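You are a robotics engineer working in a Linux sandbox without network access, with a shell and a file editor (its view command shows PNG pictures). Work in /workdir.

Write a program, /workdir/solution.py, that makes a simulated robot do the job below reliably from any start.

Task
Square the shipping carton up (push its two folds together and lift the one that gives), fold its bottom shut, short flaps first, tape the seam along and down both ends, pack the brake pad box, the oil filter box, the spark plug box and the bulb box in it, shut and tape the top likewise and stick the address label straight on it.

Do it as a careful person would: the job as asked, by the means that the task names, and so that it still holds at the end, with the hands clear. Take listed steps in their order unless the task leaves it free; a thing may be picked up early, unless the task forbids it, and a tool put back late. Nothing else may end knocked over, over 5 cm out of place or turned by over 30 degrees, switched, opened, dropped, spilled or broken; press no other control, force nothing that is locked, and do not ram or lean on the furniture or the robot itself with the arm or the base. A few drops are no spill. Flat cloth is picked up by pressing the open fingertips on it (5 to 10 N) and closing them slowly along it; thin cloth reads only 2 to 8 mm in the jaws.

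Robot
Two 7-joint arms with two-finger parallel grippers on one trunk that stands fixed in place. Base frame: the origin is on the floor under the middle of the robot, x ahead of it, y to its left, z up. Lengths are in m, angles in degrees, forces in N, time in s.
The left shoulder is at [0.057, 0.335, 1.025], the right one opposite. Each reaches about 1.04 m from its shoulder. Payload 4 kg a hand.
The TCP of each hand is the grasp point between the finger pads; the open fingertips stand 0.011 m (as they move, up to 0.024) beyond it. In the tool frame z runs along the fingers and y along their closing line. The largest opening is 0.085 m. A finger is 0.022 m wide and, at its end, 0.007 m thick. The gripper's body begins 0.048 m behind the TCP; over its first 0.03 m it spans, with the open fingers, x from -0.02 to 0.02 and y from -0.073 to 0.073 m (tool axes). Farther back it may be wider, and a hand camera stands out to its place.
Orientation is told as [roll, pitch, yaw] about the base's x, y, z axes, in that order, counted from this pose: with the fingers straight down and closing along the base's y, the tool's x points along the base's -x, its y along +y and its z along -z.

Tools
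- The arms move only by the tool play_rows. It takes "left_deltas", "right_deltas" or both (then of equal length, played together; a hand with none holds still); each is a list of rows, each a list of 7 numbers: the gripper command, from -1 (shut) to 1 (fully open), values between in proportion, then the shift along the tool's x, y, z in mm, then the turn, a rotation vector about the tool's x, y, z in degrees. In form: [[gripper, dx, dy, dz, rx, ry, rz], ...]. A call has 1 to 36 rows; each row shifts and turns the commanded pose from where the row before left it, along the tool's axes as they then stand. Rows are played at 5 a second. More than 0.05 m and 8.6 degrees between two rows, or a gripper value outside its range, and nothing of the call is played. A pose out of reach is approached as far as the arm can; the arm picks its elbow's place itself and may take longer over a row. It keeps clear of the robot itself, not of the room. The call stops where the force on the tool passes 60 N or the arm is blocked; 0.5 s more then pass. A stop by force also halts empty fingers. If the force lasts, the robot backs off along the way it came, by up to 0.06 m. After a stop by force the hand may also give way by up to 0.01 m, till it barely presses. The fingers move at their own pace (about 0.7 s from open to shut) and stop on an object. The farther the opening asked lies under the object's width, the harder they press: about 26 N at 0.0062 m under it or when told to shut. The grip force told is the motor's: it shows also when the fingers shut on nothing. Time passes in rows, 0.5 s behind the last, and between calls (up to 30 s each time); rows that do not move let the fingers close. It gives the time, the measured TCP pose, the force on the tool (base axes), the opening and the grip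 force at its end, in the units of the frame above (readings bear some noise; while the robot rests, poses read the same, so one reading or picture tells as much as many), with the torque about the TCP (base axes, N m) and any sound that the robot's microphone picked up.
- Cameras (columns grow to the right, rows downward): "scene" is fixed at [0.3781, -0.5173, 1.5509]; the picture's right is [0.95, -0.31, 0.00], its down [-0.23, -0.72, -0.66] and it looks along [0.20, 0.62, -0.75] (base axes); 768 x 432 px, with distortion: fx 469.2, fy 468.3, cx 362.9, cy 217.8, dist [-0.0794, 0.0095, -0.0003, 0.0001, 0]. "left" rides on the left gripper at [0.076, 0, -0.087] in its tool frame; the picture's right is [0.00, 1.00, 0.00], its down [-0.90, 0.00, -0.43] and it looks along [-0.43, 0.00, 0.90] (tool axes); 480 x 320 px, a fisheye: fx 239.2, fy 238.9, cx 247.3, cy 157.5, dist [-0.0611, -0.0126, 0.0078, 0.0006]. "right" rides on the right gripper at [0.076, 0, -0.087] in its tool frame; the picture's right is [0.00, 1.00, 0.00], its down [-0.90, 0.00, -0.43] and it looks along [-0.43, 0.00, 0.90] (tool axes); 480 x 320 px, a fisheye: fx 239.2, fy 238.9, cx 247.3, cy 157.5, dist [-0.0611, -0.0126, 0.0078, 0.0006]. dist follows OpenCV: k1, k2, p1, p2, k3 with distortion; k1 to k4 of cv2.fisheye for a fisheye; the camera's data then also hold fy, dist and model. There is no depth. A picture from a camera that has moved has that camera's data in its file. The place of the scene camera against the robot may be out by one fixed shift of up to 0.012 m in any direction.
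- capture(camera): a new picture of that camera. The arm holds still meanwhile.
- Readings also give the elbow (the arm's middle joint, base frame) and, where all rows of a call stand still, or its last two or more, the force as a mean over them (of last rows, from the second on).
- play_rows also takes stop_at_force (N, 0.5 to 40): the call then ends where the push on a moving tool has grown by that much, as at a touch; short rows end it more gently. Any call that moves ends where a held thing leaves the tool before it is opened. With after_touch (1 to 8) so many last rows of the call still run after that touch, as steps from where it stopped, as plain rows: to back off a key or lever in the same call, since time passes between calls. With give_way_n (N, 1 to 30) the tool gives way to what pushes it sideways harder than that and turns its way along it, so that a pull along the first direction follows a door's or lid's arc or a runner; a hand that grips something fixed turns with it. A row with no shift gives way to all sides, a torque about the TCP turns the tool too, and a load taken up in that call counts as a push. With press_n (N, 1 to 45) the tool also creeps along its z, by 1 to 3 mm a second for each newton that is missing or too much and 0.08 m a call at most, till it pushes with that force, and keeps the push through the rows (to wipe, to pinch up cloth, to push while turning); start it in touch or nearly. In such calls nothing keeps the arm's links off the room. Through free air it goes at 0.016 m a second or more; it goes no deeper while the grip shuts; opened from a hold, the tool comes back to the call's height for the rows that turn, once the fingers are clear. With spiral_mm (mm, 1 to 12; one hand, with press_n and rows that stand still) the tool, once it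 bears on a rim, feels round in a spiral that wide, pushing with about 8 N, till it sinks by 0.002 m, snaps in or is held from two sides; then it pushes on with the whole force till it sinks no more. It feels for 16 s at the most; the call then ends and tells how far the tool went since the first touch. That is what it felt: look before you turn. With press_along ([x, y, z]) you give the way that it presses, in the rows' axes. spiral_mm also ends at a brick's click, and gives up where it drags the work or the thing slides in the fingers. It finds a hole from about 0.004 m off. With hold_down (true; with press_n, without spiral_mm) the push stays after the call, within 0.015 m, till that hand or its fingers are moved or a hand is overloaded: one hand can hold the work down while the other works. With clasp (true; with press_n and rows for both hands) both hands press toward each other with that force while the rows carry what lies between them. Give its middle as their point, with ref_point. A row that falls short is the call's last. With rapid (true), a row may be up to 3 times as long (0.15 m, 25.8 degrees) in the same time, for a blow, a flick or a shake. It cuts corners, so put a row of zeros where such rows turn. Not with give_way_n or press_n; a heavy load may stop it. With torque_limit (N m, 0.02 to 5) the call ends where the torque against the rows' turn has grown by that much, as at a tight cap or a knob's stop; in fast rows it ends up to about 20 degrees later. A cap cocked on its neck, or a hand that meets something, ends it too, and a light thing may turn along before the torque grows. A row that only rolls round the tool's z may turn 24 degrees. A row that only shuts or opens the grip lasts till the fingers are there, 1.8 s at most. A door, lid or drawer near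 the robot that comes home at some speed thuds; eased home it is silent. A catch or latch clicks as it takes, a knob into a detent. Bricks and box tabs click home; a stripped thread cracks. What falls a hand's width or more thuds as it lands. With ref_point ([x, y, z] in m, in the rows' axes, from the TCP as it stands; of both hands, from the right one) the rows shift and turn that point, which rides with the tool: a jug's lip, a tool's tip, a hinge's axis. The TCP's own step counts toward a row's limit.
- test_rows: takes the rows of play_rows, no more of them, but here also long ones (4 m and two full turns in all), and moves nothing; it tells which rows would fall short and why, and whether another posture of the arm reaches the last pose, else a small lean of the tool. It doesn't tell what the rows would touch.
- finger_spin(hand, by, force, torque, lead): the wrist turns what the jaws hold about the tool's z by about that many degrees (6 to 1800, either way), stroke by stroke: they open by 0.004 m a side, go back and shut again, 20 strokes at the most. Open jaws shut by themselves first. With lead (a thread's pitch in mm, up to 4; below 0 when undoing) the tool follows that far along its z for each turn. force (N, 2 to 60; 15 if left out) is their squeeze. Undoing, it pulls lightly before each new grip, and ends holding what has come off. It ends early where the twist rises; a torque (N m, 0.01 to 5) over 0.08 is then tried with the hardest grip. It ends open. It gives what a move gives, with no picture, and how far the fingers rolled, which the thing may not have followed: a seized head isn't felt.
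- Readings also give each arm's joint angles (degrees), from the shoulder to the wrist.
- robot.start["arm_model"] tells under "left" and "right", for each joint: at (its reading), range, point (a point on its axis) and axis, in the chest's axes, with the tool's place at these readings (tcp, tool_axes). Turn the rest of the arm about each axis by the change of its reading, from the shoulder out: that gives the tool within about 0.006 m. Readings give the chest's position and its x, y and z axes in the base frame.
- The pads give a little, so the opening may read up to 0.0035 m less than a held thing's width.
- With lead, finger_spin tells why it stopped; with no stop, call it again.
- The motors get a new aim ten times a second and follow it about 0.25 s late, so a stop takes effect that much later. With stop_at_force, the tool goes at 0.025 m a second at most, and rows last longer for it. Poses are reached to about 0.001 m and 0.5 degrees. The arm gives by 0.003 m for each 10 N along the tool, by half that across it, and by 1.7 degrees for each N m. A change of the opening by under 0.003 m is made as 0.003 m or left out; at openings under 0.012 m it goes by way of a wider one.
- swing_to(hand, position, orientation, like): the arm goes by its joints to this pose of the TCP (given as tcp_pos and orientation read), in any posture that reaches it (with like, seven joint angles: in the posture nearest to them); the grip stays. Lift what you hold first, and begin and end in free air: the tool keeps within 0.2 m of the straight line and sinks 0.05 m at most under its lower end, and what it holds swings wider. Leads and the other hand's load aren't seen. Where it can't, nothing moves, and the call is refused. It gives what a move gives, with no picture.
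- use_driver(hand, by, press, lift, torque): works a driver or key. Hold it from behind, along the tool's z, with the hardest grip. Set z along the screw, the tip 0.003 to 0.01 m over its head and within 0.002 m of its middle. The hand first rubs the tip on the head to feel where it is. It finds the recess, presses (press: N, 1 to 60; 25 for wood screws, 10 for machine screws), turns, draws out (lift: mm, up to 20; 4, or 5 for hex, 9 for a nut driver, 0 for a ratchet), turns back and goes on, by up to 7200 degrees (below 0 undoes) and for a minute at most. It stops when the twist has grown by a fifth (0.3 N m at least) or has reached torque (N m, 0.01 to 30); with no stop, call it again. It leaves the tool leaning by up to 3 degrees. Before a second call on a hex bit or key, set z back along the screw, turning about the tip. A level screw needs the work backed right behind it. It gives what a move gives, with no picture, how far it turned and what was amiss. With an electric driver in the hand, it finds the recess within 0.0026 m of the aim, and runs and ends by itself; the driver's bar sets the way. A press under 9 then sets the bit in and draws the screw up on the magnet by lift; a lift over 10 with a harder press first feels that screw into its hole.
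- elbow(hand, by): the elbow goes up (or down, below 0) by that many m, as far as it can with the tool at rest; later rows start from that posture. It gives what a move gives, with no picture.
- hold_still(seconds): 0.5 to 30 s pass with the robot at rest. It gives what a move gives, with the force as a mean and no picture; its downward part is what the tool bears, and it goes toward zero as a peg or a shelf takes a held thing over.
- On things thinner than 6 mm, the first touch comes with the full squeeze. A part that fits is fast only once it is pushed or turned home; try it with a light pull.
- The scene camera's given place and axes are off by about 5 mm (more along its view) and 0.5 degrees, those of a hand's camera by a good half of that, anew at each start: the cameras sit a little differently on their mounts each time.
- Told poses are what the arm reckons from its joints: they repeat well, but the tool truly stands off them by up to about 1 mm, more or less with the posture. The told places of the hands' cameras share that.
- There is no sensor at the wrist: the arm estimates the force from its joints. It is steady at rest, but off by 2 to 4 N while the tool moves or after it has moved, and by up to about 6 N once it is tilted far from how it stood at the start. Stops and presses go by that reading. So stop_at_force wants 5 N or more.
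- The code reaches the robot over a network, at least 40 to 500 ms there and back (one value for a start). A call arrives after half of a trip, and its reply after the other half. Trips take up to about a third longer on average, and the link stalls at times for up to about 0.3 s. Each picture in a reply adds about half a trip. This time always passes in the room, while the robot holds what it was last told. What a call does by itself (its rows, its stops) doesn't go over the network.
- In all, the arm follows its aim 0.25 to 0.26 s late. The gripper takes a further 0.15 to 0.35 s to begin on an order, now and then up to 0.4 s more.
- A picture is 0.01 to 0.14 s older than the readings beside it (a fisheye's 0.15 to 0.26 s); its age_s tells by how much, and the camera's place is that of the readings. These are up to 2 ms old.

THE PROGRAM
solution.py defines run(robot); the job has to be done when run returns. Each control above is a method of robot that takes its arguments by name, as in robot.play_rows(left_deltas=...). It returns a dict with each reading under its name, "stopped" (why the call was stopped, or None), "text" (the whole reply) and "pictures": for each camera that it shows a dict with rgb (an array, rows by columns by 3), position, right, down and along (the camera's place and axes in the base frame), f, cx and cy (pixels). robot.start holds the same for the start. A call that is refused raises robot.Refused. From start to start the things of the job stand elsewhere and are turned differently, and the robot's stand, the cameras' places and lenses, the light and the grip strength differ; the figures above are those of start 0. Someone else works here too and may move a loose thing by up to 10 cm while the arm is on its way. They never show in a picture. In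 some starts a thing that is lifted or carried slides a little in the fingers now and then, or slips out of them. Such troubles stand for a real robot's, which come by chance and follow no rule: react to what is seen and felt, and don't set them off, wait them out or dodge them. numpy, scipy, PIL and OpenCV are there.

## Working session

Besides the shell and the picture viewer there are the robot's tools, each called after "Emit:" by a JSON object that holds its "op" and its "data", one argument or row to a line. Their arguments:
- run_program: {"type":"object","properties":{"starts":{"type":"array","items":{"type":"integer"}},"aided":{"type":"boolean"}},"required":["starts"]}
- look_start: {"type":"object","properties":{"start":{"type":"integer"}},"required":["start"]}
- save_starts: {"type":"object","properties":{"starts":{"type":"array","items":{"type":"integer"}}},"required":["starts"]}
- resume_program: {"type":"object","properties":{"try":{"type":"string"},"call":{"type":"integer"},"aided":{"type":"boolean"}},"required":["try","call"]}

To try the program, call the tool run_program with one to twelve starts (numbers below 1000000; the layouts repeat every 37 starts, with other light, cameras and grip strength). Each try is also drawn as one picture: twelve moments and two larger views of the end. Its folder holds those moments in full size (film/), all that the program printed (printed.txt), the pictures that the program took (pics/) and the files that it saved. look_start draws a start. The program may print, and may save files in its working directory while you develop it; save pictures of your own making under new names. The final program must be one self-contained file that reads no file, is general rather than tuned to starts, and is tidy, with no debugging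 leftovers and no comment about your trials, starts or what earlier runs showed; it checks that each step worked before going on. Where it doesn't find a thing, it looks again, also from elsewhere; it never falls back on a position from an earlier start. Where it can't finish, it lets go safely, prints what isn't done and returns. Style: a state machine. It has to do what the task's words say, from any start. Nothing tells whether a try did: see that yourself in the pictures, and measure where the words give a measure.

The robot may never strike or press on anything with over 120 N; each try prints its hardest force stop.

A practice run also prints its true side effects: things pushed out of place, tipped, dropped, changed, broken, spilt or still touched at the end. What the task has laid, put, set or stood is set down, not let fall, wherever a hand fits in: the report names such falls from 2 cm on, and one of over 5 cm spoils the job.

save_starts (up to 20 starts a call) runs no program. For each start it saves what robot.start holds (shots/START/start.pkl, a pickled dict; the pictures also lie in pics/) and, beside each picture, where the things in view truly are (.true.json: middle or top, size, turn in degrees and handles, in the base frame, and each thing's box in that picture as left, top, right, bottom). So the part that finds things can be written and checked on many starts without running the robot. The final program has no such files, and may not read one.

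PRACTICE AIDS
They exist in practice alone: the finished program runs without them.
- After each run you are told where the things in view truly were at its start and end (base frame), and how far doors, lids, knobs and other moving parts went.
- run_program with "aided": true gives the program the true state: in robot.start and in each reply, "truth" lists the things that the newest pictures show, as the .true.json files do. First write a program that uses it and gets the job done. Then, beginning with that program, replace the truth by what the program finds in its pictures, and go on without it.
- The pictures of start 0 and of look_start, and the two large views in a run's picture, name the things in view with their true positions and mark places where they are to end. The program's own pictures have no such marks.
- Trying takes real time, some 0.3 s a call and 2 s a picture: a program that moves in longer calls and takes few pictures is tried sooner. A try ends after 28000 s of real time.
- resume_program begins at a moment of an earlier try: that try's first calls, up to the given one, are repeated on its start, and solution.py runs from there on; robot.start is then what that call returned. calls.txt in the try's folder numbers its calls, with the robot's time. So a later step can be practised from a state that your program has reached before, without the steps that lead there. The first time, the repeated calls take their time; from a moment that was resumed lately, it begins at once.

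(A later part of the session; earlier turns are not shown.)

```bash
cd /workdir && wc -l src/*.py && cat src/job.py
```

```text
  125 src/arms.py
  167 src/base.py
  212 src/cam.py
   87 src/dbg.py
  104 src/eyes.py
  126 src/fits.py
   42 src/grips.py
  462 src/job.py
  103 src/kin.py
    1 src/model.py
  172 src/paths.py
   56 src/shapes.py
 1657 total
# ---------------------------------------------------------------- the job

class Job:
    """The states of the job. Each returns the next state, or raises Trouble and is then begun anew."""

    def __init__(self, robot):
        self.arms = Arms(robot)
        self.eyes = Eyes(robot, self.arms)
        self.edge = self.wall = self.lane = self.berth = None
        self.carton = self.gun = self.gun_home = self.label = self.way = None
        self.boxes, self.packed = {}, []
        self.shear, self.skewed, self.upright = 0, 0, False

    # ------------------------------------------------------------ helpers

    @staticmethod
    def paths(frame, pose, values):
        """Both hands' paths through pose(side, value), given in the frame."""
        return {hand: [frame @ pose(side, value) for value in values] for hand, side in SIDE.items()}

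    def come_down(self, height, **paths):
        """Brings the hands to the start of their paths from a safe height."""
        self.arms.reach(**{hand: [path[0].at_height(max(height, path[0].p[2])), *path] for hand, path in paths.items()})
        self.arms.move(speed=0.12, wait=0.2, **{hand: path[0] for hand, path in paths.items()})

    def go_up(self, height, *hands):
        self.arms.move(**{hand: self.arms.aim[hand].at_height(max(height, self.arms.aim[hand].p[2]))
                          for hand in hands or SIDE})

    def blocks(self, but=None):
        """The things on the left of the table, as (pose, size)."""
        return [(self.label + -0.003 * Z, (*LABEL, 0.01)), (self.label.at_height(TABLE + FEEDER[2] / 2), FEEDER),
                (Pose([0, self.wall + 0.5, 0]), (4, 1, 4)), *(box for name, box in self.boxes.items() if name != but)]

    def find_boxes(self):
        self.boxes = {name: self.eyes.box(name, pose) for name, (pose, _) in self.boxes.items()}

    def choose_lane(self):
        """The carton is worked on midway between the tape gun and the things on the left."""
        self.lane = (rightmost(self.blocks()) + (self.gun @ gun_shape())[..., 1].max() + 0.017) / 2

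    def right_hand_aside(self):
        self.arms.reach(right=viewing(-1, self.carton.at_height(0.79).p) + -0.12 * Y)

    def look(self):
        """Finds the standing carton; returns the angles of its upper flaps."""
        self.carton, flaps = self.eyes.carton(self.carton, fit_standing)
        return flaps

    def roll(self, start, end, camera, tilts, lift):
        """Clasps the end walls and rolls the carton about its length."""
        begin = self.carton.at_height(0)
        goal = level(self.edge + 0.11, self.lane, 0)

        def pose(side, share, gap, rise):
            roll, (x, y, _) = start + share * (end - start), begin.p + share * (goal.p - begin.p)
            hand = clasping(side, roll + camera, np.interp(share, [0, 1], tilts), gap) + turn(Y, roll) @ (0.008 * Z)
            return level(x, y, middle_height(roll) + rise, (1 - share) * begin.yaw) @ hand

        def paths(*stations):
            return {hand: [pose(side, *station) for station in stations] for hand, side in SIDE.items()}

        carried = [(share, -0.006, lift) for share in np.linspace(0, 1, abs(end - start) // 6)]
        self.come_down(1.04, **paths((0, 0.02, 0), *carried))
        self.arms.move(**paths((0, -0.006, 0)), speed=0.03)
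        self.arms.move(**paths(*carried), speed=0.1)
        self.arms.move(**paths((1, -0.006, 0), (1, 0.02, 0)), speed=0.04)
        self.carton = goal.at_height(middle_height(end))
        self.go_up(1.04)

    def place(self, depth, y, yaw):
        """Sees to it that the carton stands so far from the table's edge, lifting it by its end walls."""
        def paths(*stations):
            return {hand: [steering(carton, side, gap) for carton, gap in stations] for hand, side in SIDE.items()}

        for _ in range(4):
            flaps = self.look()
            start, goal = self.carton, level(self.edge + depth, y, self.carton.p[2], yaw)
            if steps(start, goal, 0.012, 3) == 1:
                return flaps
            carried = [(carton + 0.006 * Z, -0.007) for carton in [start, *between(start, goal, 8)]]
            self.come_down(start.p[2] + 0.16, **paths((start, 0.022), *carried))
            self.arms.move(**paths((start, -0.007)), speed=0.03)
            self.arms.move(**paths(*carried, (goal, -0.007)), speed=0.07)
            self.arms.move(**paths((goal, 0.022)), speed=0.04)
            self.carton = goal
            self.go_up(goal.p[2] + 0.18)
        raise Trouble('the carton does not go where it is put')

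    def hold_lid(self, pose):
        self.arms.move(speed=0.07, left=[self.arms.aim['left'] + 0.036 * Z,
                                         *(self.carton @ pose(z) for z in (0.022, -0.014))])

    def lead_gun(self, grip, stations, speed):
        self.arms.move(right=[self.carton @ gun_at(*station) @ grip for station in stations], speed=speed)

    def lay_tape(self, grip, stations, normal):
        """Runs the roller over one face. At each station it makes up for how the gun has moved in the fingers."""
        def hand(station, deeper):
            return self.carton @ (gun_on(*station, normal) + -deeper * normal) @ grip

        self.arms.move(right=hand(stations[0], 0), speed=0.035)
        for here, there in zip(stations, stations[1:]):
            seen, lifted = by_roller(self.eyes.gun_grip()), []
            if np.linalg.norm(seen.p - grip.p) > 0.009:
                lifted.append(hand(here, -0.012))
                grip = seen
                lifted.append(hand(here, -0.012))
            roller = (self.carton.inv() @ self.arms.pose('right') @ grip.inv()).p
            play = np.clip(ROLLER - normal @ (roller - gun_at(*here).p), -0.003, 0.016)
            self.arms.move(right=[*lifted, hand(here, play), hand(there, play)], speed=0.04)
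        return grip

    def lift_gun(self):
        """Picks the gun up. One that has fallen on its face is first taken by its tail and turned over."""
        self.gun, on_face = self.eyes.gun(self.gun)
        grip = self.gun @ (by_tail(0, 0) + -0.004 * Z if on_face else GUN_GRIP)
        self.come_down(0.9, right=[(grip + 0.06 * Z).jaws(0.06), grip, grip + 0.28 * Z])
        self.eyes.expect('tape gun', gun_patch(self.eyes.view('right'), self.gun), self.gun @ gun_shape(on_face))
        self.arms.move(right=grip.jaws(0.06), speed=0.06)
        self.arms.grasp('right', 'tape gun', 0, HANDLE)
        self.arms.move(right=grip + 0.05 * Z, speed=0.05)
        self.arms.move(right=grip + 0.28 * Z, speed=0.15)
        if on_face:
            self.gun = level(0.84, (self.gun_home @ (-0.1 * X))[1], GUN_HEIGHT)
            way = [self.gun @ by_tail(slope, 180) for slope in range(60, -1, -10)]
            self.come_down(GUN_HEIGHT + 0.3, right=way)
            self.arms.move(right=way, speed=0.06)
            self.let_go_of_gun()
            raise Trouble('the tape gun had fallen on its face')

    def set_gun_down(self):
        self.come_down(GUN_HEIGHT + 0.28, right=[self.gun_home @ GUN_GRIP + 0.1 * Z, self.gun_home @ GUN_GRIP])
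        grip = self.gun_home @ self.eyes.gun_grip()
        self.arms.move(right=grip + 0.03 * Z, speed=0.08)
        self.arms.move(right=grip, touch=15)
        self.gun = self.gun_home
        self.let_go_of_gun()

    def let_go_of_gun(self):
        self.arms.release('right', 0.06)
        self.go_up(1.0, 'right')

    # ------------------------------------------------------------ states

    def survey(self):
        self.edge, self.carton, self.gun, self.label, self.boxes = self.eyes.survey()
        self.gun_home = self.gun
        self.wall = max(pose.p[1] for pose, _ in self.boxes.values()) + 0.115
        self.arms.kin['left'].elbow_room = max(0.33, self.wall - 0.135)
        self.choose_lane()
        return self.lay_out

    def check_boxes(self):
        """Looks whether a box has been moved into the way."""
        self.right_hand_aside()
        self.find_boxes()
        self.choose_lane()
        return self.lay_out

    def lay_out(self):
        """Slides the flat carton to where both folds have room for a hand."""
        flat, (self.shear,) = self.eyes.carton(self.carton, fit_lying)
        self.carton = flat
        if self.shear > 83:
            self.carton = flat.at_height(middle_height(90))
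            return self.stand
        if self.shear > 15:
            return self.square
        blocks = self.blocks() + [(self.gun @ part, size) for part, size in GUN_PARTS]
        hands = [on_fold(side, 2, 0.02) for side in SIDE.values()]
        points = np.concatenate([borders(flat_shape()).reshape(-1, 3), *(hand @ hand_points(hand.w) for hand in hands)])
        ideal = vec(self.edge + 0.125, self.lane + 0.015, TABLE)

        def merit(place):
            room = min(clearance(place @ points, blocks), 0.015)
            return room + 3 * min(room - 0.004, 0) - np.linalg.norm(place.p - ideal) / 12 - abs(place.yaw) / 2000

        goal = max((level(*ideal + vec(x, y, 0), yaw) for x in (-0.04, -0.02, 0, 0.02)
                    for y in np.linspace(-0.04, 0.04, 17) for yaw in (-10, 0, 10)), key=merit)
        if merit(flat) > merit(goal) - 0.005 or steps(flat, goal, 0.004, 2) == 1:
            return self.square
        self.come_down(0.9, **self.paths(flat, on_flat, [0.04]))
        self.eyes.expect('carton', self.eyes.view('left').patch('brown', flat.p, 0.2), flat @ flat_shape())
        self.arms.move(**self.paths(flat, on_flat, [0]), speed=0.05)
        self.arms.move(speed=0.06, spin=15, **{hand: [place @ on_flat(side, 0) for place in between(flat, goal, 3)]
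                                               for hand, side in SIDE.items()})
        self.carton = goal
        self.go_up(0.85)
        return self.lay_out

    def square(self):
        """Pushes the folds together, lifts the right one and breaks the creases, so that the carton stays square."""
        arms, start = self.arms, self.shear if self.shear > 15 else 2
        flat = self.carton @ Pose(-np.mean(fold_places(start), 0) * Y)
        self.come_down(0.9, **{hand: [flat @ on_fold(side, start, 0.02) + 0.055 * Z, flat @ on_fold(side, 94)]
                               for hand, side in SIDE.items()})
        self.eyes.expect('carton', self.eyes.view('left').patch('brown', flat.p, 0.2), self.carton @ lying_shape(start))
        if arms.move(**self.paths(flat, lambda side, gap: on_fold(side, start, gap) + 0.004 * Z, [0.02]), touch=15):
            raise Trouble('something lies beside the folds')
        arms.move(**self.paths(flat, lambda side, gap: on_fold(side, start, gap), [0.02, 0]), speed=0.06)
        arms.move(**self.paths(flat, on_fold, np.linspace(start + 3, 94, 29)))
        arms.move(right=[flat @ on_roof(96, 0.011, w) for w in np.linspace(0.03, 0.06, 7)], speed=0.04)
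        arms.move(left=[arms.aim['left'] + vec(0, 0.02, 0.02), arms.aim['left'] + vec(0, 0.10, 0.24)])
        arms.move(right=[flat @ on_roof(shear, np.interp(shear, [100, 130], [0.011, 0.004]))
                         for shear in np.linspace(96, 131, 12)])
        arms.pause(10)
        arms.move(right=[flat @ on_roof(shear, 0.004) for shear in np.linspace(131, 90, 12)])
        arms.move(right=[flat @ on_roof(85, -0.008), flat @ on_roof(80, -0.05)], speed=0.04)
        self.carton = flat @ Pose(-0.015 * Y)
        return self.check_boxes

    def stand(self):
        """Stands the carton bottom up."""
        self.carton, roll = self.eyes.carton(self.carton, partial(fit_rolled, False))
        if roll == 180:
            return self.fold
        self.roll(90, 180, -70, (22, 3), 0.008)
        return self.stand

    def fold(self):
        """Folds the short flaps in, keeps them down with one hand and folds the long flaps over them."""
        near, _, far, _ = self.look()
        if min(near, far) > 35:
            return self.take_gun
        arms, carton = self.arms, self.carton
        above = carton.p[2] + OPEN_END + 0.05
        if max(near, far) < 25:
            self.come_down(above, **{hand: [carton @ on_short_flap(side, 0, -0.025), carton @ on_short_flap(side, 100)]
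                                     for hand, side in SIDE.items()})
            arms.move(**self.paths(carton, on_short_flap, np.linspace(0, 100, 13)))
            arms.move(left=[carton @ on_both_short_flaps(w) for w in np.linspace(0.002, OPEN, 14)])
        for hand, dip in (('right', 0.017), ('left', 0.011)):
            self.go_up(above, hand)
            path = [carton @ on_long_flap(SIDE[hand], angle) for angle in np.linspace(0, 90, 12)]
            self.come_down(above, **{hand: [carton @ on_long_flap(SIDE[hand], 0, -0.02), *path]})
            arms.move(**{hand: [*path, carton @ on_long_flap(SIDE[hand], 90, dip)]})
        arms.pause(6)
        arms.move(**self.paths(carton, on_long_flap, np.linspace(80, 30, 6)))
        self.go_up(above)
        return self.fold

    def take_gun(self):
        """Turns the carton so that the right arm can follow its seam, and picks up the tape gun."""
        self.place(max(0.145, 0.6 - self.edge), self.lane, 45)
        self.lift_gun()
        return self.tape

    def tape(self):
        """Holds the long flaps shut and runs the gun up one end, along the seam and down the other end."""
        arms, carton = self.arms, self.carton
        if 'right' not in arms.holding:
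            return self.take_gun
        way = [carton @ gun_at(*station) @ GUN_GRIP for station in TAPE_WAY]
        arms.reach(right=[way[0].at_height(1.17), *way])
        grip = self.eyes.gun_grip()
        if steps(grip, GUN_GRIP, 0.008, 7) > 1:
            self.set_gun_down()
            return self.take_gun
        grip = by_roller(grip)
        press = [carton @ astride_seam(z, w) for z, w in
                 ((0.09, OPEN), (0.014, OPEN), (0.008, 0.065), (0.002, 0.045), (-0.014, 0.045))]
        arms.reach(left=[*press, carton @ beside_seam(0), carton @ behind_gun(0)])
        arms.move(left=press, speed=0.05)
        self.lead_gun(grip, TAPE_APPROACH, 0.12)
        grip = self.lay_tape(grip, FIRST_END, -Y)
        self.lead_gun(grip, FIRST_CORNER, 0.035)
        grip = self.lay_tape(grip, SEAM_START, Z)
        self.hold_lid(beside_seam)
        grip = self.lay_tape(grip, SEAM_REST, Z)
        self.hold_lid(behind_gun)
        self.lead_gun(grip, LAST_CORNER, 0.035)
        grip = self.lay_tape(grip, LAST_END, Y)
        self.lead_gun(grip, TAPE_CUT[:1], 0.06)
        arms.move(left=[carton @ behind_gun(0.02), carton @ beside_seam(0.06), carton @ beside_seam(0.15) + 0.2 * Y])
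        self.lead_gun(grip, TAPE_CUT + TAPE_RETURN, 0.12)
        arms.move(right=way[0].at_height(1.17), speed=0.15)
        return self.put_gun_back

    def put_gun_back(self):
        if 'right' in self.arms.holding:
            self.set_gun_down()
        return self.check_tape

    def check_tape(self):
        self.place(0.12, self.lane, 0)
        taped = self.eyes.taped(self.carton)
        self.go_up(self.carton.p[2] + 0.22)
        if not taped:
            return self.take_gun
        return self.take_label if self.upright else self.turn_over

    def turn_over(self):
        """Rolls the carton onto its taped bottom."""
        self.carton, roll = self.eyes.carton(self.carton, partial(fit_rolled, True))
        if roll == 0:
            self.upright = True
            return self.take_box
        self.roll(roll, 0, 15, (np.interp(roll, [0, 180], [24, -25]), 24), 0.025)
        return self.turn_over

    def take_box(self):
        """Picks up the box that is easiest to take, with the carton well within the left arm's reach."""
        arms = self.arms
        self.look()
        if self.berth is None or self.carton.p[0] > max(0.63, self.edge + 0.1):
            self.berth = self.berth or rightmost(self.boxes.values()) - HALF_LENGTH - 0.055
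            self.place(0.09, self.berth, 0)
        self.right_hand_aside()
        self.find_boxes()
        walls = self.carton, 2 * vec(HALF_WIDTH, HALF_LENGTH, OPEN_END)
        grips = {name: box_grips(*box, [walls, *self.blocks(but=name)])[0] for name, box in self.boxes.items()}
        name = max(grips, key=lambda name: grips[name][0])
        (pose, size), (_, grip, held) = self.boxes[name], grips[name]
        place = self.inside(name, 0.016 if self.first_of_pair(name) else -0.016, 0.003, held)
        over = Pose(self.carton @ vec(0, 0.035, OPEN_END + 0.07), place.R)
        aloft = Pose([min(grip.p[0], over.p[0] + 0.04), grip.back(0.08).p[1], over.p[2]], grip.R, grip.w)
        self.way = [*between(aloft.jaws(None), over, 2), place]
        arms.reach(left=[aloft, grip.back(0.08), grip, aloft, *self.way])
        arms.move(left=[grip.back(0.08), grip.back(0.05)], speed=0.12, wait=0.2)
        self.eyes.expect(name, box_patch(self.eyes.view('left'), BOXES[name][0], pose), pose @ cuboid(size), 0.003)
        if arms.move(left=grip, touch=10):
            raise Trouble(f'something is in the way of the {name}')
        arms.grasp('left', name, held.w, size[1])
        arms.move(left=[arms.aim['left'].back(0.08), aloft.jaws(None)], speed=0.12)
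        return self.pack_box

    def inside(self, name, x, z, hand):
        """A hand over the carton's floor at the end where this box belongs, leaning away from the near wall."""
        end, room = ENDS[name], 0.012 - 0.15 * hand.w
        tilt = np.degrees((np.clip(x, -room, room) - x) / 0.11)
        return self.carton @ Pose([x, 0.048 * end, z + 2 * BOARD - LID], turn(Y, tilt) @ turn(Z, -90 * end)) @ hand

    def first_of_pair(self, name):
        return ENDS[name] not in map(ENDS.get, self.packed)

    def pack_box(self):
        """Sets the box in. The first of each pair is swept aside to make room for its mate."""
        arms, name = self.arms, self.arms.holding.get('left')
        if not name:
            return self.check_packed
        (halfway, over, place), width = self.way, self.boxes[name][1][1]
        arms.move(left=[halfway, over], speed=0.15)
        arms.move(left=[place + 0.055 * Z, place], touch=8)
        if arms.aim['left'].p[2] > place.p[2] + 0.055:
            raise Trouble(f'the {name} does not go in')
        arms.release('left', width + 0.008)
        if self.first_of_pair(name):
            fingers = tip_at(0.014 * Z, axes(-Z, X), 0.002)
            start, stop = -width / 2, HALF_WIDTH - BOARD - width - 0.009
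            arms.move(left=arms.aim['left'] + 0.055 * Z, speed=0.1)
            arms.move(left=self.inside(name, start, 0.055, fingers), wait=0.6)
            if not arms.move(left=self.inside(name, start, 0, fingers), touch=8):
                sweep = [self.inside(name, x, 0, fingers) for x in [*np.linspace(start, stop, 8), 0]]
                arms.move(left=sweep, speed=0.06)
        arms.move(left=[arms.aim['left'] + 0.055 * Z, over], speed=0.15)
        return self.check_packed

    def check_packed(self):
        for name in self.eyes.contents(self.carton):
            if self.boxes.pop(name, None):
                self.packed.append(name)
        return self.take_box if self.boxes else self.fold

    def take_label(self):
        """Pinches the end that stands out from the feeder and peels the label off."""
        arms = self.arms
        self.look()
        self.label = self.eyes.label(self.label)
        end = self.label @ Pose([-LABEL[0] / 2, 0, 0.005])
        self.skewed = np.clip(self.label.yaw, -8, 15) - self.label.yaw  # keeps the wrist off wall and carton
        grip, lifted = end @ pinching(20, self.skewed, 0.03), end @ pinching(12, self.skewed, 0) + 0.17 * Z
        self.come_down(0.95, left=[end @ pinching(20, self.skewed, 0.03, -0.02), grip, lifted,
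                                   *(self.carton @ laying_label(angle, self.skewed) for angle in (70, 4))])
        arms.move(left=grip, speed=0.05)
        arms.grasp('left', 'label', 0, 0)
        arms.move(left=lifted, speed=0.08)
        return self.stick_label

    def stick_label(self):
        """Lays the label along the far half of the lid, free end first, and dabs it down."""
        arms, carton, skewed = self.arms, self.carton, self.skewed
        if 'left' not in arms.holding:
            return self.take_label
        arms.reach(right=[carton @ dabbing(-0.15, 0.12), carton @ dabbing(0.07, 0)])
        for _ in range(3):
            arms.move(left=carton @ laying_label(45, skewed) + 0.06 * Z, speed=0.15, wait=1)
            x = free_end(self.eyes.view('right'), carton)
            if x is None:
                arms.release('left', 0.012)
                raise Trouble('the label is not in the fingers')
            if abs(x - HALF_WIDTH / 2) < 0.003:
                break
            skewed -= np.degrees((x - HALF_WIDTH / 2) / 0.145)
        arms.move(left=[carton @ laying_label(angle, skewed) for angle in (45, 35, 25, 15, 4)], speed=0.05)
        arms.move(right=[carton @ dabbing(-0.03, 0.02), carton @ dabbing(-0.03, -0.01)], speed=0.1)
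        arms.move(left=carton @ laying_label(6, skewed))
        arms.release('left', 0.012)
        arms.move(left=arms.aim['left'] + 0.05 * Y, speed=0.03)
        arms.move(left=arms.aim['left'] + vec(0, 0.03, 0.15))
        arms.move(right=[carton @ dabbing(y, z) for y in (-0.03, 0, 0.03, 0.05, 0.072, -0.05, -0.072)
                         for z in (0.02, -0.008, -0.008, 0.02)], speed=0.08)
        self.go_up(1.0)
        return self.check_label

    def check_label(self):
        self.right_hand_aside()
        place = self.carton @ level(HALF_WIDTH / 2, 0, LID, 90)
        if abs(wrap(self.eyes.label(place).yaw - place.yaw, 180)) > 5:
            print('Not done: the label sticks askew.')
        return self.tidy_up

    def tidy_up(self):
        """Sees to it that the tape gun lies as it was found, and leaves both hands high over the table."""
        self.arms.reach(left=viewing(1, self.carton.p))
        if 'right' not in self.arms.holding:
            self.gun, on_face = self.eyes.gun(self.gun)
            if not on_face and steps(self.gun, self.gun_home, 0.03, 10) == 1:
                return None
            self.lift_gun()
        self.set_gun_down()
        return self.tidy_up

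    # ------------------------------------------------------------ when something went wrong

    def recover(self, state):
        """Takes the hands out of the work and names the state to begin again with."""
        for hand in SIDE:
            with suppress(Trouble):
                away = self.arms.aim[hand].back(0 if hand in self.arms.holding else 0.03)
                height = 1.17 if self.arms.holding.get(hand) == 'tape gun' else 1.05
                self.arms.move(speed=0.1, **{hand: [away, away.at_height(max(height, away.p[2]))]})
        return self.check_boxes if state == self.square else state

    def give_up(self, state):
        """Puts down what the hands hold, where they took it."""
        for hand in list(self.arms.holding):
            with suppress(Trouble):
                source = self.arms.taken_at[hand]
                self.come_down(1.05, **{hand: [source + 0.05 * Z, source]})
                self.arms.move(touch=10, **{hand: source})
                self.arms.release(hand, min(OPEN, self.arms.pose(hand).w + 0.015))
                self.go_up(1.05, hand)
        print(f'Not done: the job from the step "{state.__name__.replace("_", " ")}" on.')

    def work(self, state):
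        visits = Counter()
        while state:
            step = state.__name__, self.upright, len(self.packed)
            visits[step] += 1
            if visits[step] > (8 if state in (self.lay_out, self.take_gun, self.tape) else 3):
                return self.give_up(state)
            try:
                state = state()
            except Trouble as trouble:
                print(f'{state.__name__}: {trouble}')
                state = self.recover(state)


def run(robot):
    job = Job(robot)
    job.work(job.survey)
```

```bash
cd /workdir && cat src/eyes.py
```

```text
class Eyes:
    """Finds the things of the job with the two hands' cameras."""

    def __init__(self, robot, arms):
        self.robot, self.arms = robot, arms
        self.grey, self.mount = {}, {hand: np.zeros(6) for hand in SIDE}

    def view(self, hand):
        picture = self.robot.capture(camera=hand)['pictures'][hand]
        return View(picture, self.grey[hand], self.mount[hand], self.arms.pose(hand).w)

    def views(self, **poses):
        self.arms.reach(wait=0.4, **poses)
        return [self.view(hand) for hand in poses]

    def find(self, what, near, stations, fit):
        """Looks from stations(near) until fit(views, near) is sure of the thing, from elsewhere if it is not."""
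        offsets = [vec(0, 0, 0), vec(-0.06, 0, 0.06), vec(0.02, 0, 0.03)]
        for _ in range(4):
            views = self.views(**{hand: station + offsets[0] for hand, station in stations(near).items()})
            pose, form, match = fit(views, near)
            if match < 0.5:
                offsets = offsets[1:] + offsets[:1]
            elif np.linalg.norm(pose.p - near.p) < 0.04:
                return pose, form
            else:
                near = pose
        raise Trouble(f'the {what} is not to be seen')

    def survey(self):
        """The table's near edge, and the poses of carton, tape gun, label and boxes."""
        first = [View(self.robot.start['pictures'][hand]) for hand in SIDE]
        self.grey = {hand: view.grey for hand, view in zip(SIDE, first)}
        edge = table_edge(first)
        flat = level(edge + 0.16, fit_flat(first, level(edge + 0.16, 0, TABLE))[0].p[1], TABLE)
        second, turned = (self.views(**{hand: surveying(side, flat.p, quarter) for hand, side in SIDE.items()})
                          for quarter in (False, True))
        carton = self.calibrate(fit_flat(second, flat)[0], first, second, turned)
        gun = fit_gun(second[1:], flat + vec(0.21, -0.38, GUN_HEIGHT - TABLE))[0]
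        label = fit_label(second[:1], flat + vec(0.17, 0.3, FEEDER[2]))[0]
        boxes = {name: fit_box(name, [second[0], turned[0]], flat + vec(-0.04, 0.33, 0))[:2] for name in BOXES}
        return edge, carton, gun, label, boxes

    def calibrate(self, flat, *pairs):
        """Works out how the cameras sit on their mounts from pairs of views of the flat carton."""
        patches = [view.patch('brown', flat.p, 0.15) for pair in pairs for view in pair]
        points = borders(flat_shape(), 16)

        def pixels(x):
            mounts = list(x[3:].reshape(2, 6)) * len(pairs)
            return [patch.view.project(level(x[0], x[1], TABLE, x[2]) @ points, mount)
                    for patch, mount in zip(patches, mounts)]

        spread = np.r_[0.02, 0.02, 5, ([0.0015] * 3 + [0.0025] * 3) * 2]
        x, share = fit_outline(patches, pixels, np.r_[flat.p[:2], flat.yaw, np.zeros(12)], spread)
        if share < 0.8:
            return flat
        self.mount = dict(zip(SIDE, x[3:].reshape(2, 6)))
        for pair in pairs:
            for hand, view in zip(SIDE, pair):
                view.mount = self.mount[hand]
        return level(x[0], x[1], TABLE, x[2])

    def carton(self, near, fit):
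        return self.find('carton', near, lambda pose: {hand: viewing(side, pose.at_height(max(pose.p[2], 0.79)).p)
                                                       for hand, side in SIDE.items()}, fit)

    def gun(self, near):
        def stations(pose):
            middle = pose @ vec(-0.19, 0.04, 0)
            return {'right': looking(middle + 0.29 * Z, middle)}
        return self.find('tape gun', near, stations, fit_gun)

    def gun_grip(self):
        for _ in range(2):
            grip, match = fit_gun_grip(self.view('right'), self.arms.pose('right'))
            if match > 0.6:
                return grip
        raise Trouble('the tape gun sits badly in the hand')

    def box(self, name, near):
        return self.find(name, near, lambda pose: {'left': looking(pose.p + vec(0.02, -0.04, 0.31), pose.p)},
                         partial(fit_box, name))

    def contents(self, carton):
        """The boxes that show in the open carton."""
        view, = self.views(left=looking(carton.p + vec(-0.02, 0.03, 0.3), carton.p))
        inside = Patch(view, view.clear).drawn(view.project(borders(carton @ cuboid((0.15, 0.22, 0)))))
        return [name for name, (colour, _) in BOXES.items() if (grow(view.coloured(colour), -1) & inside).sum() > 100]

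    def label(self, near):
        return self.find('label', near, lambda pose: {'left': looking(pose.p + 0.24 * Z, pose.p)}, fit_label)[0]

    def taped(self, carton):
        """Whether tape covers all of the seam and runs down both ends."""
        views = self.views(**{hand: carton @ facing_end(side) for hand, side in SIDE.items()})
        return all(taped_spots(*seen, carton).all() for seen in zip(views, SIDE.values()))

    def expect(self, what, patch, faces, play=0.005):
        """The last look before a touch."""
        if patch.astray(faces, play) > 0.04:
            raise Trouble(f'the {what} is not where it was')
```

```bash
cd /workdir && cat src/base.py src/arms.py src/paths.py
```

```text
"""Squares up, folds, tapes, packs, shuts and labels a shipping carton with two arms.

The job is a state machine (class Job). Each state looks, acts, checks what it did and names the next state.
Lengths are in metres and angles in degrees.
"""
import re
from collections import Counter
from contextlib import suppress
from functools import partial

import cv2
import numpy as np
from scipy.ndimage import map_coordinates
from scipy.optimize import least_squares
from scipy.spatial.transform import Rotation as Rot

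X, Y, Z = np.eye(3)
SIDE = {'left': 1, 'right': -1}
TABLE = 0.740
OPEN = 0.085
MAX_STRAIN = 10

# The carton's frame lies in the middle of its walls: x across the seam, y along it, z up.
BOARD = 0.0035
HALF_WIDTH, HALF_LENGTH = 0.0785, 0.1135
FLAP = 0.076
LONG_HINGE, SHORT_HINGE = 0.0483, 0.0445
LID = 0.050
OPEN_END = LONG_HINGE + FLAP

BOXES = {  # colour and size
    'brake pad box': ('red', (0.090, 0.052, 0.030)),
    'oil filter box': ('yellow', (0.052, 0.052, 0.048)),
    'spark plug box': ('blue', (0.085, 0.026, 0.026)),
    'bulb box': ('green', (0.070, 0.042, 0.038)),
}
ENDS = {'brake pad box': 1, 'bulb box': 1, 'oil filter box': -1, 'spark plug box': -1}  # where each is packed
LABEL = (0.160, 0.072)
FEEDER = (0.118, 0.120, 0.075)
HANDLE, ROLLER = 0.022, 0.012  # the tape gun: its handle's width and its roller's radius


class Trouble(Exception):
    """A step did not go as it should."""


# ---------------------------------------------------------------- geometry

def vec(*values):
    return np.array(values, float)


def unit(v):
    return np.asarray(v, float) / np.linalg.norm(v)


def sind(angle):
    return np.sin(np.radians(angle))


def cosd(angle):
    return np.cos(np.radians(angle))


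def wrap(angle, period=360):
    return (np.asarray(angle) + period / 2) % period - period / 2


def skew(a):
    return np.array([[0, -a[2], a[1]], [a[2], 0, -a[0]], [-a[1], a[0], 0]])


def turn(axis, angle):
    return cv2.Rodrigues(unit(axis) * np.radians(angle))[0]


def rotvec(R):
    return cv2.Rodrigues(R)[0].ravel()


def axes(z, x):
    """The orientation with this z axis and its x axis as near to x as can be."""
    z = unit(z)
    x = unit(x - z * (z @ x))
    return np.column_stack([x, np.cross(z, x), z])


FINGERS_DOWN = axes(-Z, -X)


class Pose:
    """A place and an orientation; for a hand also its opening w (None: as it is)."""

    def __init__(self, p, R=np.eye(3), w=None):
        self.p, self.R, self.w = np.array(p, float), np.array(R, float), w

    def __matmul__(self, other):
        if isinstance(other, Pose):
            return Pose(self.p + self.R @ other.p, self.R @ other.R, other.w)
        return self.p + np.asarray(other, float) @ self.R.T

    def __add__(self, shift):
        return Pose(self.p + shift, self.R, self.w)

    @property
    def yaw(self):
        return np.degrees(np.arctan2(self.R[1, 0], self.R[0, 0]))

    def inv(self):
        return Pose(-self.R.T @ self.p, self.R.T)

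    def back(self, distance):
        return self + -distance * self.R[:, 2]

    def at_height(self, z):
        return Pose([*self.p[:2], z], self.R, self.w)

    def jaws(self, w):
        return Pose(self.p, self.R, w)

    def turned(self, axis, angle):
        return Pose(self.p, turn(axis, angle) @ self.R, self.w)


def level(x, y, z, yaw=0.0):
    return Pose([x, y, z], turn(Z, yaw))


def steps(a, b, shift, angle):
    """How many steps of at most this shift and angle lead from pose a to pose b."""
    turned = np.degrees(np.linalg.norm(rotvec(a.R.T @ b.R)))
    return max(1, int(np.ceil(max(np.linalg.norm(b.p - a.p) / shift, turned / angle) - 1e-6)))


def between(a, b, n):
    """n evenly spaced poses after a, ending at b."""
    whole, w = rotvec(a.R.T @ b.R), a.w if b.w is None else b.w
    return [Pose(a.p + (b.p - a.p) * k / n, a.R @ cv2.Rodrigues(whole * k / n)[0], w) for k in range(1, n + 1)]


# ---------------------------------------------------------------- the hand

CAMERA = Pose([0.076, 0, -0.087], axes([-0.43, 0, 0.903], Y))


def tip_reach(w):
    """How far the fingertips stand beyond the TCP at opening w."""
    return 0.024 - 0.057 * (1 - np.sqrt(1 - ((w / 2 - 0.006) / 0.057) ** 2))


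def tip_at(point, R, w, x=0.0, y=0.0):
    """The hand's pose that puts the spot (x, y) of the fingertips' end plane at the point."""
    return Pose(point - R @ vec(x, y, tip_reach(w)), R, w)


def touching(point, normal, R, w):
    """The hand's pose in which the fingertips just touch, at the point, a face with this outward normal."""
    x, y, _ = -np.clip(R.T @ normal * 20, -1, 1)
    return tip_at(point, R, w, 0.011 * x, (w / 2 + 0.007) * y)


def looking(eye, target, down=-X):
    """The pose of the open hand whose camera looks from the eye at the target."""
    along = np.subtract(target, eye)
    return (Pose(eye, axes(along, np.cross(down, along))) @ CAMERA.inv()).jaws(OPEN)


class Arms:
    """Moves the two hands along paths of poses."""

    def __init__(self, robot):
        self.robot, self.reply = robot, robot.start
        self.kin = {hand: Kin(robot.start, hand) for hand in SIDE}
        self.aim = {hand: self.pose(hand) for hand in SIDE}
        self.holding, self.taken_at = {}, {}

    def pose(self, hand):
        R = Rot.from_euler('xyz', self.reply[hand + '_orientation'], degrees=True).as_matrix() @ FINGERS_DOWN
        return Pose(self.reply[hand + '_tcp_pos'], R, min(OPEN, self.reply[hand + '_gripper_width']))

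    def joints(self, hand):
        return vec(*self.reply[hand + '_joint angles'])

    def take(self, reply):
        """Notes a reply; returns why the call fell short, if it did."""
        self.reply = reply
        unreached = re.search('.*out of reach.*', reply['text'])
        why = reply['stopped'] or unreached and unreached[0]
        if why:
            self.aim = {hand: self.pose(hand).jaws(aim.w) for hand, aim in self.aim.items()}
        return why

    def strain(self, hand, path):
        """How awkward the arm gets if it follows the path from where it is."""
        postures = self.kin[hand].trace(self.joints(hand), path)
        return self.kin[hand].strain(postures and postures[1:])

    def move(self, speed=0.2, spin=40, wait=0, touch=None, **paths):
        """Leads the hands through their poses, in step. With touch, ends at that force and tells if it did."""
        paths = {hand: [path] if isinstance(path, Pose) else path for hand, path in paths.items()}
        for hand, path in paths.items():
            if not self.kin[hand].can_follow(self.joints(hand), path):
                raise Trouble(f'the {hand} arm cannot follow its path')
        rows = {hand: [self.aim[hand]] for hand in paths}
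        for i in range(max(map(len, paths.values()))):
            legs = {hand: (rows[hand][-1], path[min(i, len(path) - 1)]) for hand, path in paths.items()}
            n = max(steps(a, b, speed / 5, spin / 5) for a, b in legs.values())
            for hand, (a, b) in legs.items():
                rows[hand] += between(a, b, n)
        return self.play({hand: poses[1:] + poses[-1:] * round(5 * wait) for hand, poses in rows.items()}, touch)

    def play(self, rows, touch):
        """Plays one pose a row, in as many calls as that takes."""
        def delta(a, b):
            step = a.inv() @ b
            return np.r_[np.clip(2 * b.w / OPEN - 1, -1, 1), 1000 * step.p, np.degrees(rotvec(step.R))].tolist()

        while all(rows.values()):
            call = {hand + '_deltas': [delta(a, b) for a, b in zip([self.aim[hand]] + poses, poses[:36])]
                    for hand, poses in rows.items()}
            try:
                reply = self.robot.play_rows(**call, **({'stop_at_force': touch} if touch else {}))
            except self.robot.Refused as refusal:
                raise Trouble(refusal) from None
            row = re.search(r'row (\d+)', reply['stopped'] or '')
            done = int(row[1]) if row else 36
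            self.aim.update({hand: poses[:done][-1] for hand, poses in rows.items()})
            rows, aim = {hand: poses[done:] for hand, poses in rows.items()}, self.aim
            why = self.take(reply)
            if why and 'left the tool' in why:
                for hand in [hand for hand in self.holding if hand + ' hand' in why]:
                    raise Trouble(f'the {self.holding.pop(hand)} slipped out of the fingers')
                # Both fingers had merely been pressing on something.
                rows = rows if all(rows.values()) else {hand: [aim[hand]] for hand in rows}
                count = max(map(len, rows.values()))
                rows = {hand: between(self.aim[hand], aim[hand], 3) + rows.get(hand, [aim[hand]] * count)
                        for hand in SIDE}
            elif why and touch and reply['stopped']:
                return True
            elif why:
                raise Trouble(why)
        return False

    def swing(self, hand, posture, splits=2):
        """Takes the arm to a posture by its joints, in stages if it must."""
        pose = self.kin[hand].fk(posture)[0]
        angles = Rot.from_matrix(pose.R @ FINGERS_DOWN.T).as_euler('xyz', degrees=True)
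        try:
            reply = self.robot.swing_to(hand=hand, position=pose.p.tolist(), orientation=angles.tolist(),
                                        like=posture.tolist())
        except self.robot.Refused:
            halfway = (posture + self.joints(hand)) / 2
            return splits > 0 and self.swing(hand, halfway, splits - 1) and self.swing(hand, posture, splits - 1)
        self.aim[hand] = pose.jaws(self.aim[hand].w)
        if why := self.take(reply):
            raise Trouble(why)
        return True

    def reach(self, wait=0, **paths):
        """Brings the hands through free air to the start of their paths, in postures fit for the rest."""
        paths = {hand: [path] if isinstance(path, Pose) else path for hand, path in paths.items()}
        for hand, path in paths.items():
            self.ease(hand, path, 2.5)
        self.move(wait=wait, **{hand: path[0] for hand, path in paths.items()})
        for hand, path in paths.items():
            self.ease(hand, path, 5)

    def ease(self, hand, path, bearable):
        """Swings the arm to the path's start if it follows the path with less strain from another posture."""
        direct = self.strain(hand, path)
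        if direct > bearable:
            ranked = self.kin[hand].best_postures(path, self.joints(hand))
            swung = any(self.swing(hand, posture) for strain, posture in ranked if strain + 1.5 < direct)
            if not swung and direct > MAX_STRAIN:
                raise Trouble(f"the work is out of the {hand} arm's reach")

    def grasp(self, hand, name, w, width):
        """Closes the fingers to the opening w and makes sure that they hold something of this width."""
        self.move(wait=0.8, **{hand: self.aim[hand].jaws(w)})
        if abs(self.pose(hand).w - width) > 0.005 or self.reply[hand + '_grasp_force'] < 4:
            self.move(wait=0.4, **{hand: self.aim[hand].jaws(self.pose(hand).w + 0.012)})
            raise Trouble(f'the fingers missed the {name}')
        self.holding[hand], self.taken_at[hand] = name, self.aim[hand]

    def release(self, hand, w):
        del self.holding[hand]
        self.move(wait=0.4, **{hand: self.aim[hand].jaws(w)})

    def pause(self, seconds):
        self.take(self.robot.hold_still(seconds=seconds))


# ---------------------------------------------------------------- the hands' poses for each step

def leaning(x, y, camera=X):
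    """Fingers that point down, tipped by these angles toward x and y."""
    return axes([sind(x) / cosd(x), sind(y) / cosd(y), -1], camera)


def surveying(side, middle, turned):
    """A hand high over its half of the table, the camera upright or turned a quarter."""
    eye = vec(middle[0] + 0.1 - turned * (middle[0] - 0.42), middle[1] + 0.27 * side, TABLE + 0.41)
    return looking(eye, middle + (vec(-0.02, 0.14 * side, 0) if turned else vec(0.03, 0.2 * side, 0)),
                   -side * Y if turned else -X)


def viewing(side, middle):
    """A hand that looks down from its own side at the carton, whose middle is given."""
    half_height = middle[2] - TABLE
    return looking(middle + vec(-0.02, 0.2 * side, max(half_height + 0.25, 0.36)), middle - 0.03 * X)


def facing_end(side):
    """A hand that looks at an end wall."""
    return looking(vec(0, side * (HALF_LENGTH + 0.14), 0.15), vec(0, side * HALF_LENGTH, 0))


def on_flat(side, z):
    """Fingertips over one half of the flat carton."""
    return tip_at(vec(0, 0.115 * side, z), leaning(0, -6 * side), 0.05)


def fold_places(shear):
    """Where the left and the right fold are to be, in the flat carton's frame, once it is open by this angle."""
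    left = vec(0, np.interp(shear, [10, 60], [0.185, 0.095]), BOARD)
    return left, left + vec(0, -0.22 - 0.15 * cosd(shear), 0.15 * sind(shear))


def on_fold(side, shear, gap=0.0):
    """A hand that pushes its fold toward the other one, along the carton's diagonal."""
    left, right = fold_places(shear)
    bite = np.interp(shear, [2, 6, 15, 40, 80], [0.008, 0.014, 0.013, 0.007, 0.002]) - gap
    push = bite * unit(left - right) - BOARD * sind(shear) * Y
    if side > 0:
        lean = np.interp(shear, [40, 90], [5, 33])
        return tip_at(vec(0, (left - push)[1], 0.0016 + 0.022 * sind(lean)), leaning(0, -lean, Y), 0.05, x=-0.011)
    return tip_at(right + push - np.interp(shear, [50, 85], [0, 0.005]) * Z, leaning(0, 20), 0.03, y=0.015)


def on_roof(shear, dip, w=0.06):
    """The right hand on the upper wall of the opened carton."""
    return tip_at(fold_places(shear)[1] + vec(0, 0.026, BOARD - dip), leaning(0, 20), w, y=-w / 2)


def middle_height(roll):
    """The height of the carton's middle as it rolls on the table: 0 is upright, 90 lying, 180 bottom up."""
    return TABLE + HALF_WIDTH * abs(sind(roll)) + max(LID * cosd(roll), -OPEN_END * cosd(roll))


def clasping(side, camera, tilt, gap):
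    """A nearly level hand on an end wall, its camera turned from straight up, its wrist tilted toward the camera."""
    up = turn(Y, camera) @ Z
    R = axes(-side * cosd(tilt) * Y - sind(tilt) * up, up)
    return touching(side * (HALF_LENGTH + gap) * Y, side * Y, R, 0.05)


def steering(carton, side, gap):
    """A hand that comes slanting down on an end wall, from its own side however the carton is turned."""
    out = side * carton.R[:, 1]
    return touching(carton.p + (HALF_LENGTH + gap) * out + 0.012 * Z, out, leaning(10, -45 * side, -out), 0.05)


def on_flap(out, angle, radius, R, dip=0.004, aside=0.0, w=0.002):
    """Fingertips on the upper flap of the wall that faces out, so far from its hinge and aside from its middle."""
    hinge = out * (vec(HALF_WIDTH, HALF_LENGTH, 0) - BOARD) + (LONG_HINGE if out[0] else SHORT_HINGE) * Z
    rise, normal = cosd(angle) * Z - sind(angle) * out, sind(angle) * Z + cosd(angle) * out
    return touching(hinge + radius * rise + (BOARD - dip) * normal + aside * (Y if out[0] else X), normal, R, w)


def on_short_flap(side, angle, dip=0.004):
    """The right hand ends near its hinge and leaning away, which leaves the middle to the left hand."""
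    radius, lean = (np.interp(angle, [40, 100], ends) for ends in
                    (([0.055, 0.055], [25, 15]) if side > 0 else ([0.055, 0.03], [25, 50])))
    return on_flap(side * Y, angle, radius, leaning(12, -side * lean), dip, -0.025)


def on_both_short_flaps(w):
    """The left hand, its outer finger staying on the left flap while the inner one opens onto the right flap."""
    return tip_at(vec(-0.025, 0.042, SHORT_HINGE - 0.018), leaning(12, -13), w, y=-w / 2)


def on_long_flap(side, angle, dip=0.004):
    """The left hand takes the near long flap, the right hand the far one."""
    radius = np.interp(angle, [0, 35], [0.066, 0.047])
    return on_flap(-side * X, angle, radius, leaning(16, -32 * side), dip, -0.025 if side > 0 else -0.07)


def astride_seam(z, w):
    """The left hand with a finger on each long flap, at the end that the tape reaches last."""
    return tip_at(vec(0, 0.085, LID + z), leaning(0, -25, -Y), w, x=-0.011)


def beside_seam(z):
    """The left hand on the far long flap, out of the tape gun's way."""
    return touching(vec(0.066, 0.06, LID + z), Z, leaning(-24, -19), 0.002)


def behind_gun(z):
    """The left hand in the middle of the lid, where the carton cannot spin round it."""
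    return touching(vec(0.02, -0.005, LID + z), Z, leaning(-19, -22), 0.002)


GUN_GRIP = Pose([-0.185, 0.0335, 0], leaning(30, 0), 0)
GUN_HEIGHT = TABLE + 0.029
GUN_PARTS = [(Pose([-0.147, 0.0335, 0]), (0.294, 0.022, 0.03)),
             *((level(-0.103, 0.0605, 0, yaw), (0.104, 0.04, 0.058)) for yaw in (0, 45, 90, 135))]


def by_tail(slope, roll):
    """The right hand on the end of the handle, which slopes down to the roller; roll turns the hand on itself."""
    hand = leaning(40 + slope * 2 / 3, 0, Z) @ turn(Z, roll)
    return Pose([-0.255 * cosd(slope), GUN_GRIP.p[1], 0.255 * sind(slope)], hand)


def by_roller(grip):
    """The usual grip, shifted so that it has the roller where this grip has it."""
    return Pose(GUN_GRIP.R @ grip.R.T @ grip.p, GUN_GRIP.R, 0)


def gun_at(y, z, lean):
    """The gun with its roller in the seam's plane, so far over the lid, and its handle leaning ahead."""
    return Pose([0, y, LID + z], turn(X, -lean) @ axes(-X, -Z))


def gun_on(y, z, lean, normal):
    """The gun with its roller pressed on a face. Arm and wrist give way, so it is led deeper by as much."""
    gun = gun_at(y, z, lean) + ROLLER * normal
    lever, force = gun.R @ GUN_GRIP.p, -TAPE_FORCE * normal
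    return gun + 0.0005 * force + 0.044 * np.cross(np.cross(lever, force), lever)


# The gun's way round the carton, as (y, z, lean).
TAPE_FORCE = 8
TAPE_APPROACH = [(-0.17, 0.08, -10), (-0.14, -0.06, -30)]
FIRST_END = [(-HALF_LENGTH, -0.062, -30), (-HALF_LENGTH, -0.03, -28), (-HALF_LENGTH, -0.005, -25)]
FIRST_CORNER = [(-0.112, 0.013, -20), (-0.101, 0.014, -12)]
SEAM_START = [(-0.097, 0, -10), (-0.05, 0, 5)]
SEAM_REST = [(-0.05, 0, 5), (0.01, 0, 18), (0.06, 0, 33), (0.108, 0, 50)]
LAST_CORNER = [(0.124, 0.008, 54), (0.128, -0.006, 54)]
LAST_END = [(HALF_LENGTH, -0.011, 54), (HALF_LENGTH, -0.03, 54), (HALF_LENGTH, -0.062, 54)]
TAPE_CUT = [(0.14, -0.062, 50), (0.21, -0.045, 30), (0.17, 0.065, 45)]
TAPE_RETURN = [(0.11, 0.068, 50), (0.03, 0.068, 30), (-0.05, 0.068, 5), (-0.13, 0.068, -8)]
TAPE_WAY = TAPE_APPROACH + FIRST_END + SEAM_START + SEAM_REST + LAST_END + TAPE_CUT + TAPE_RETURN

PINCH_DEPTH = 0.013


def pinching(pitch, skewed, w, depth=PINCH_DEPTH):
    """The left hand on the label's end, skewed to its length; the frame lies at that end, x along the label."""
    return tip_at(depth * X, turn(Y, pitch) @ turn(Z, skewed) @ axes(X, -Y), w)


def laying_label(angle, skewed):
    """The held end of the label comes down on an arc round the place of its free end."""
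    end = vec(HALF_WIDTH / 2, 0.145 * cosd(angle) - LABEL[0] / 2, LID + 0.002 + 0.145 * sind(angle))
    pitch = np.interp(angle, [4, 45], [25, 12])
    return Pose(end + 0.011 * sind(pitch) * abs(sind(skewed)) * Z, turn(Z, -90)) @ pinching(pitch, skewed, 0, 0)


def dabbing(y, z):
    """The right hand's fingertips over the label."""
    return touching(vec(HALF_WIDTH / 2, y, LID + z), Z, leaning(0, 25, Y), 0.035)
```

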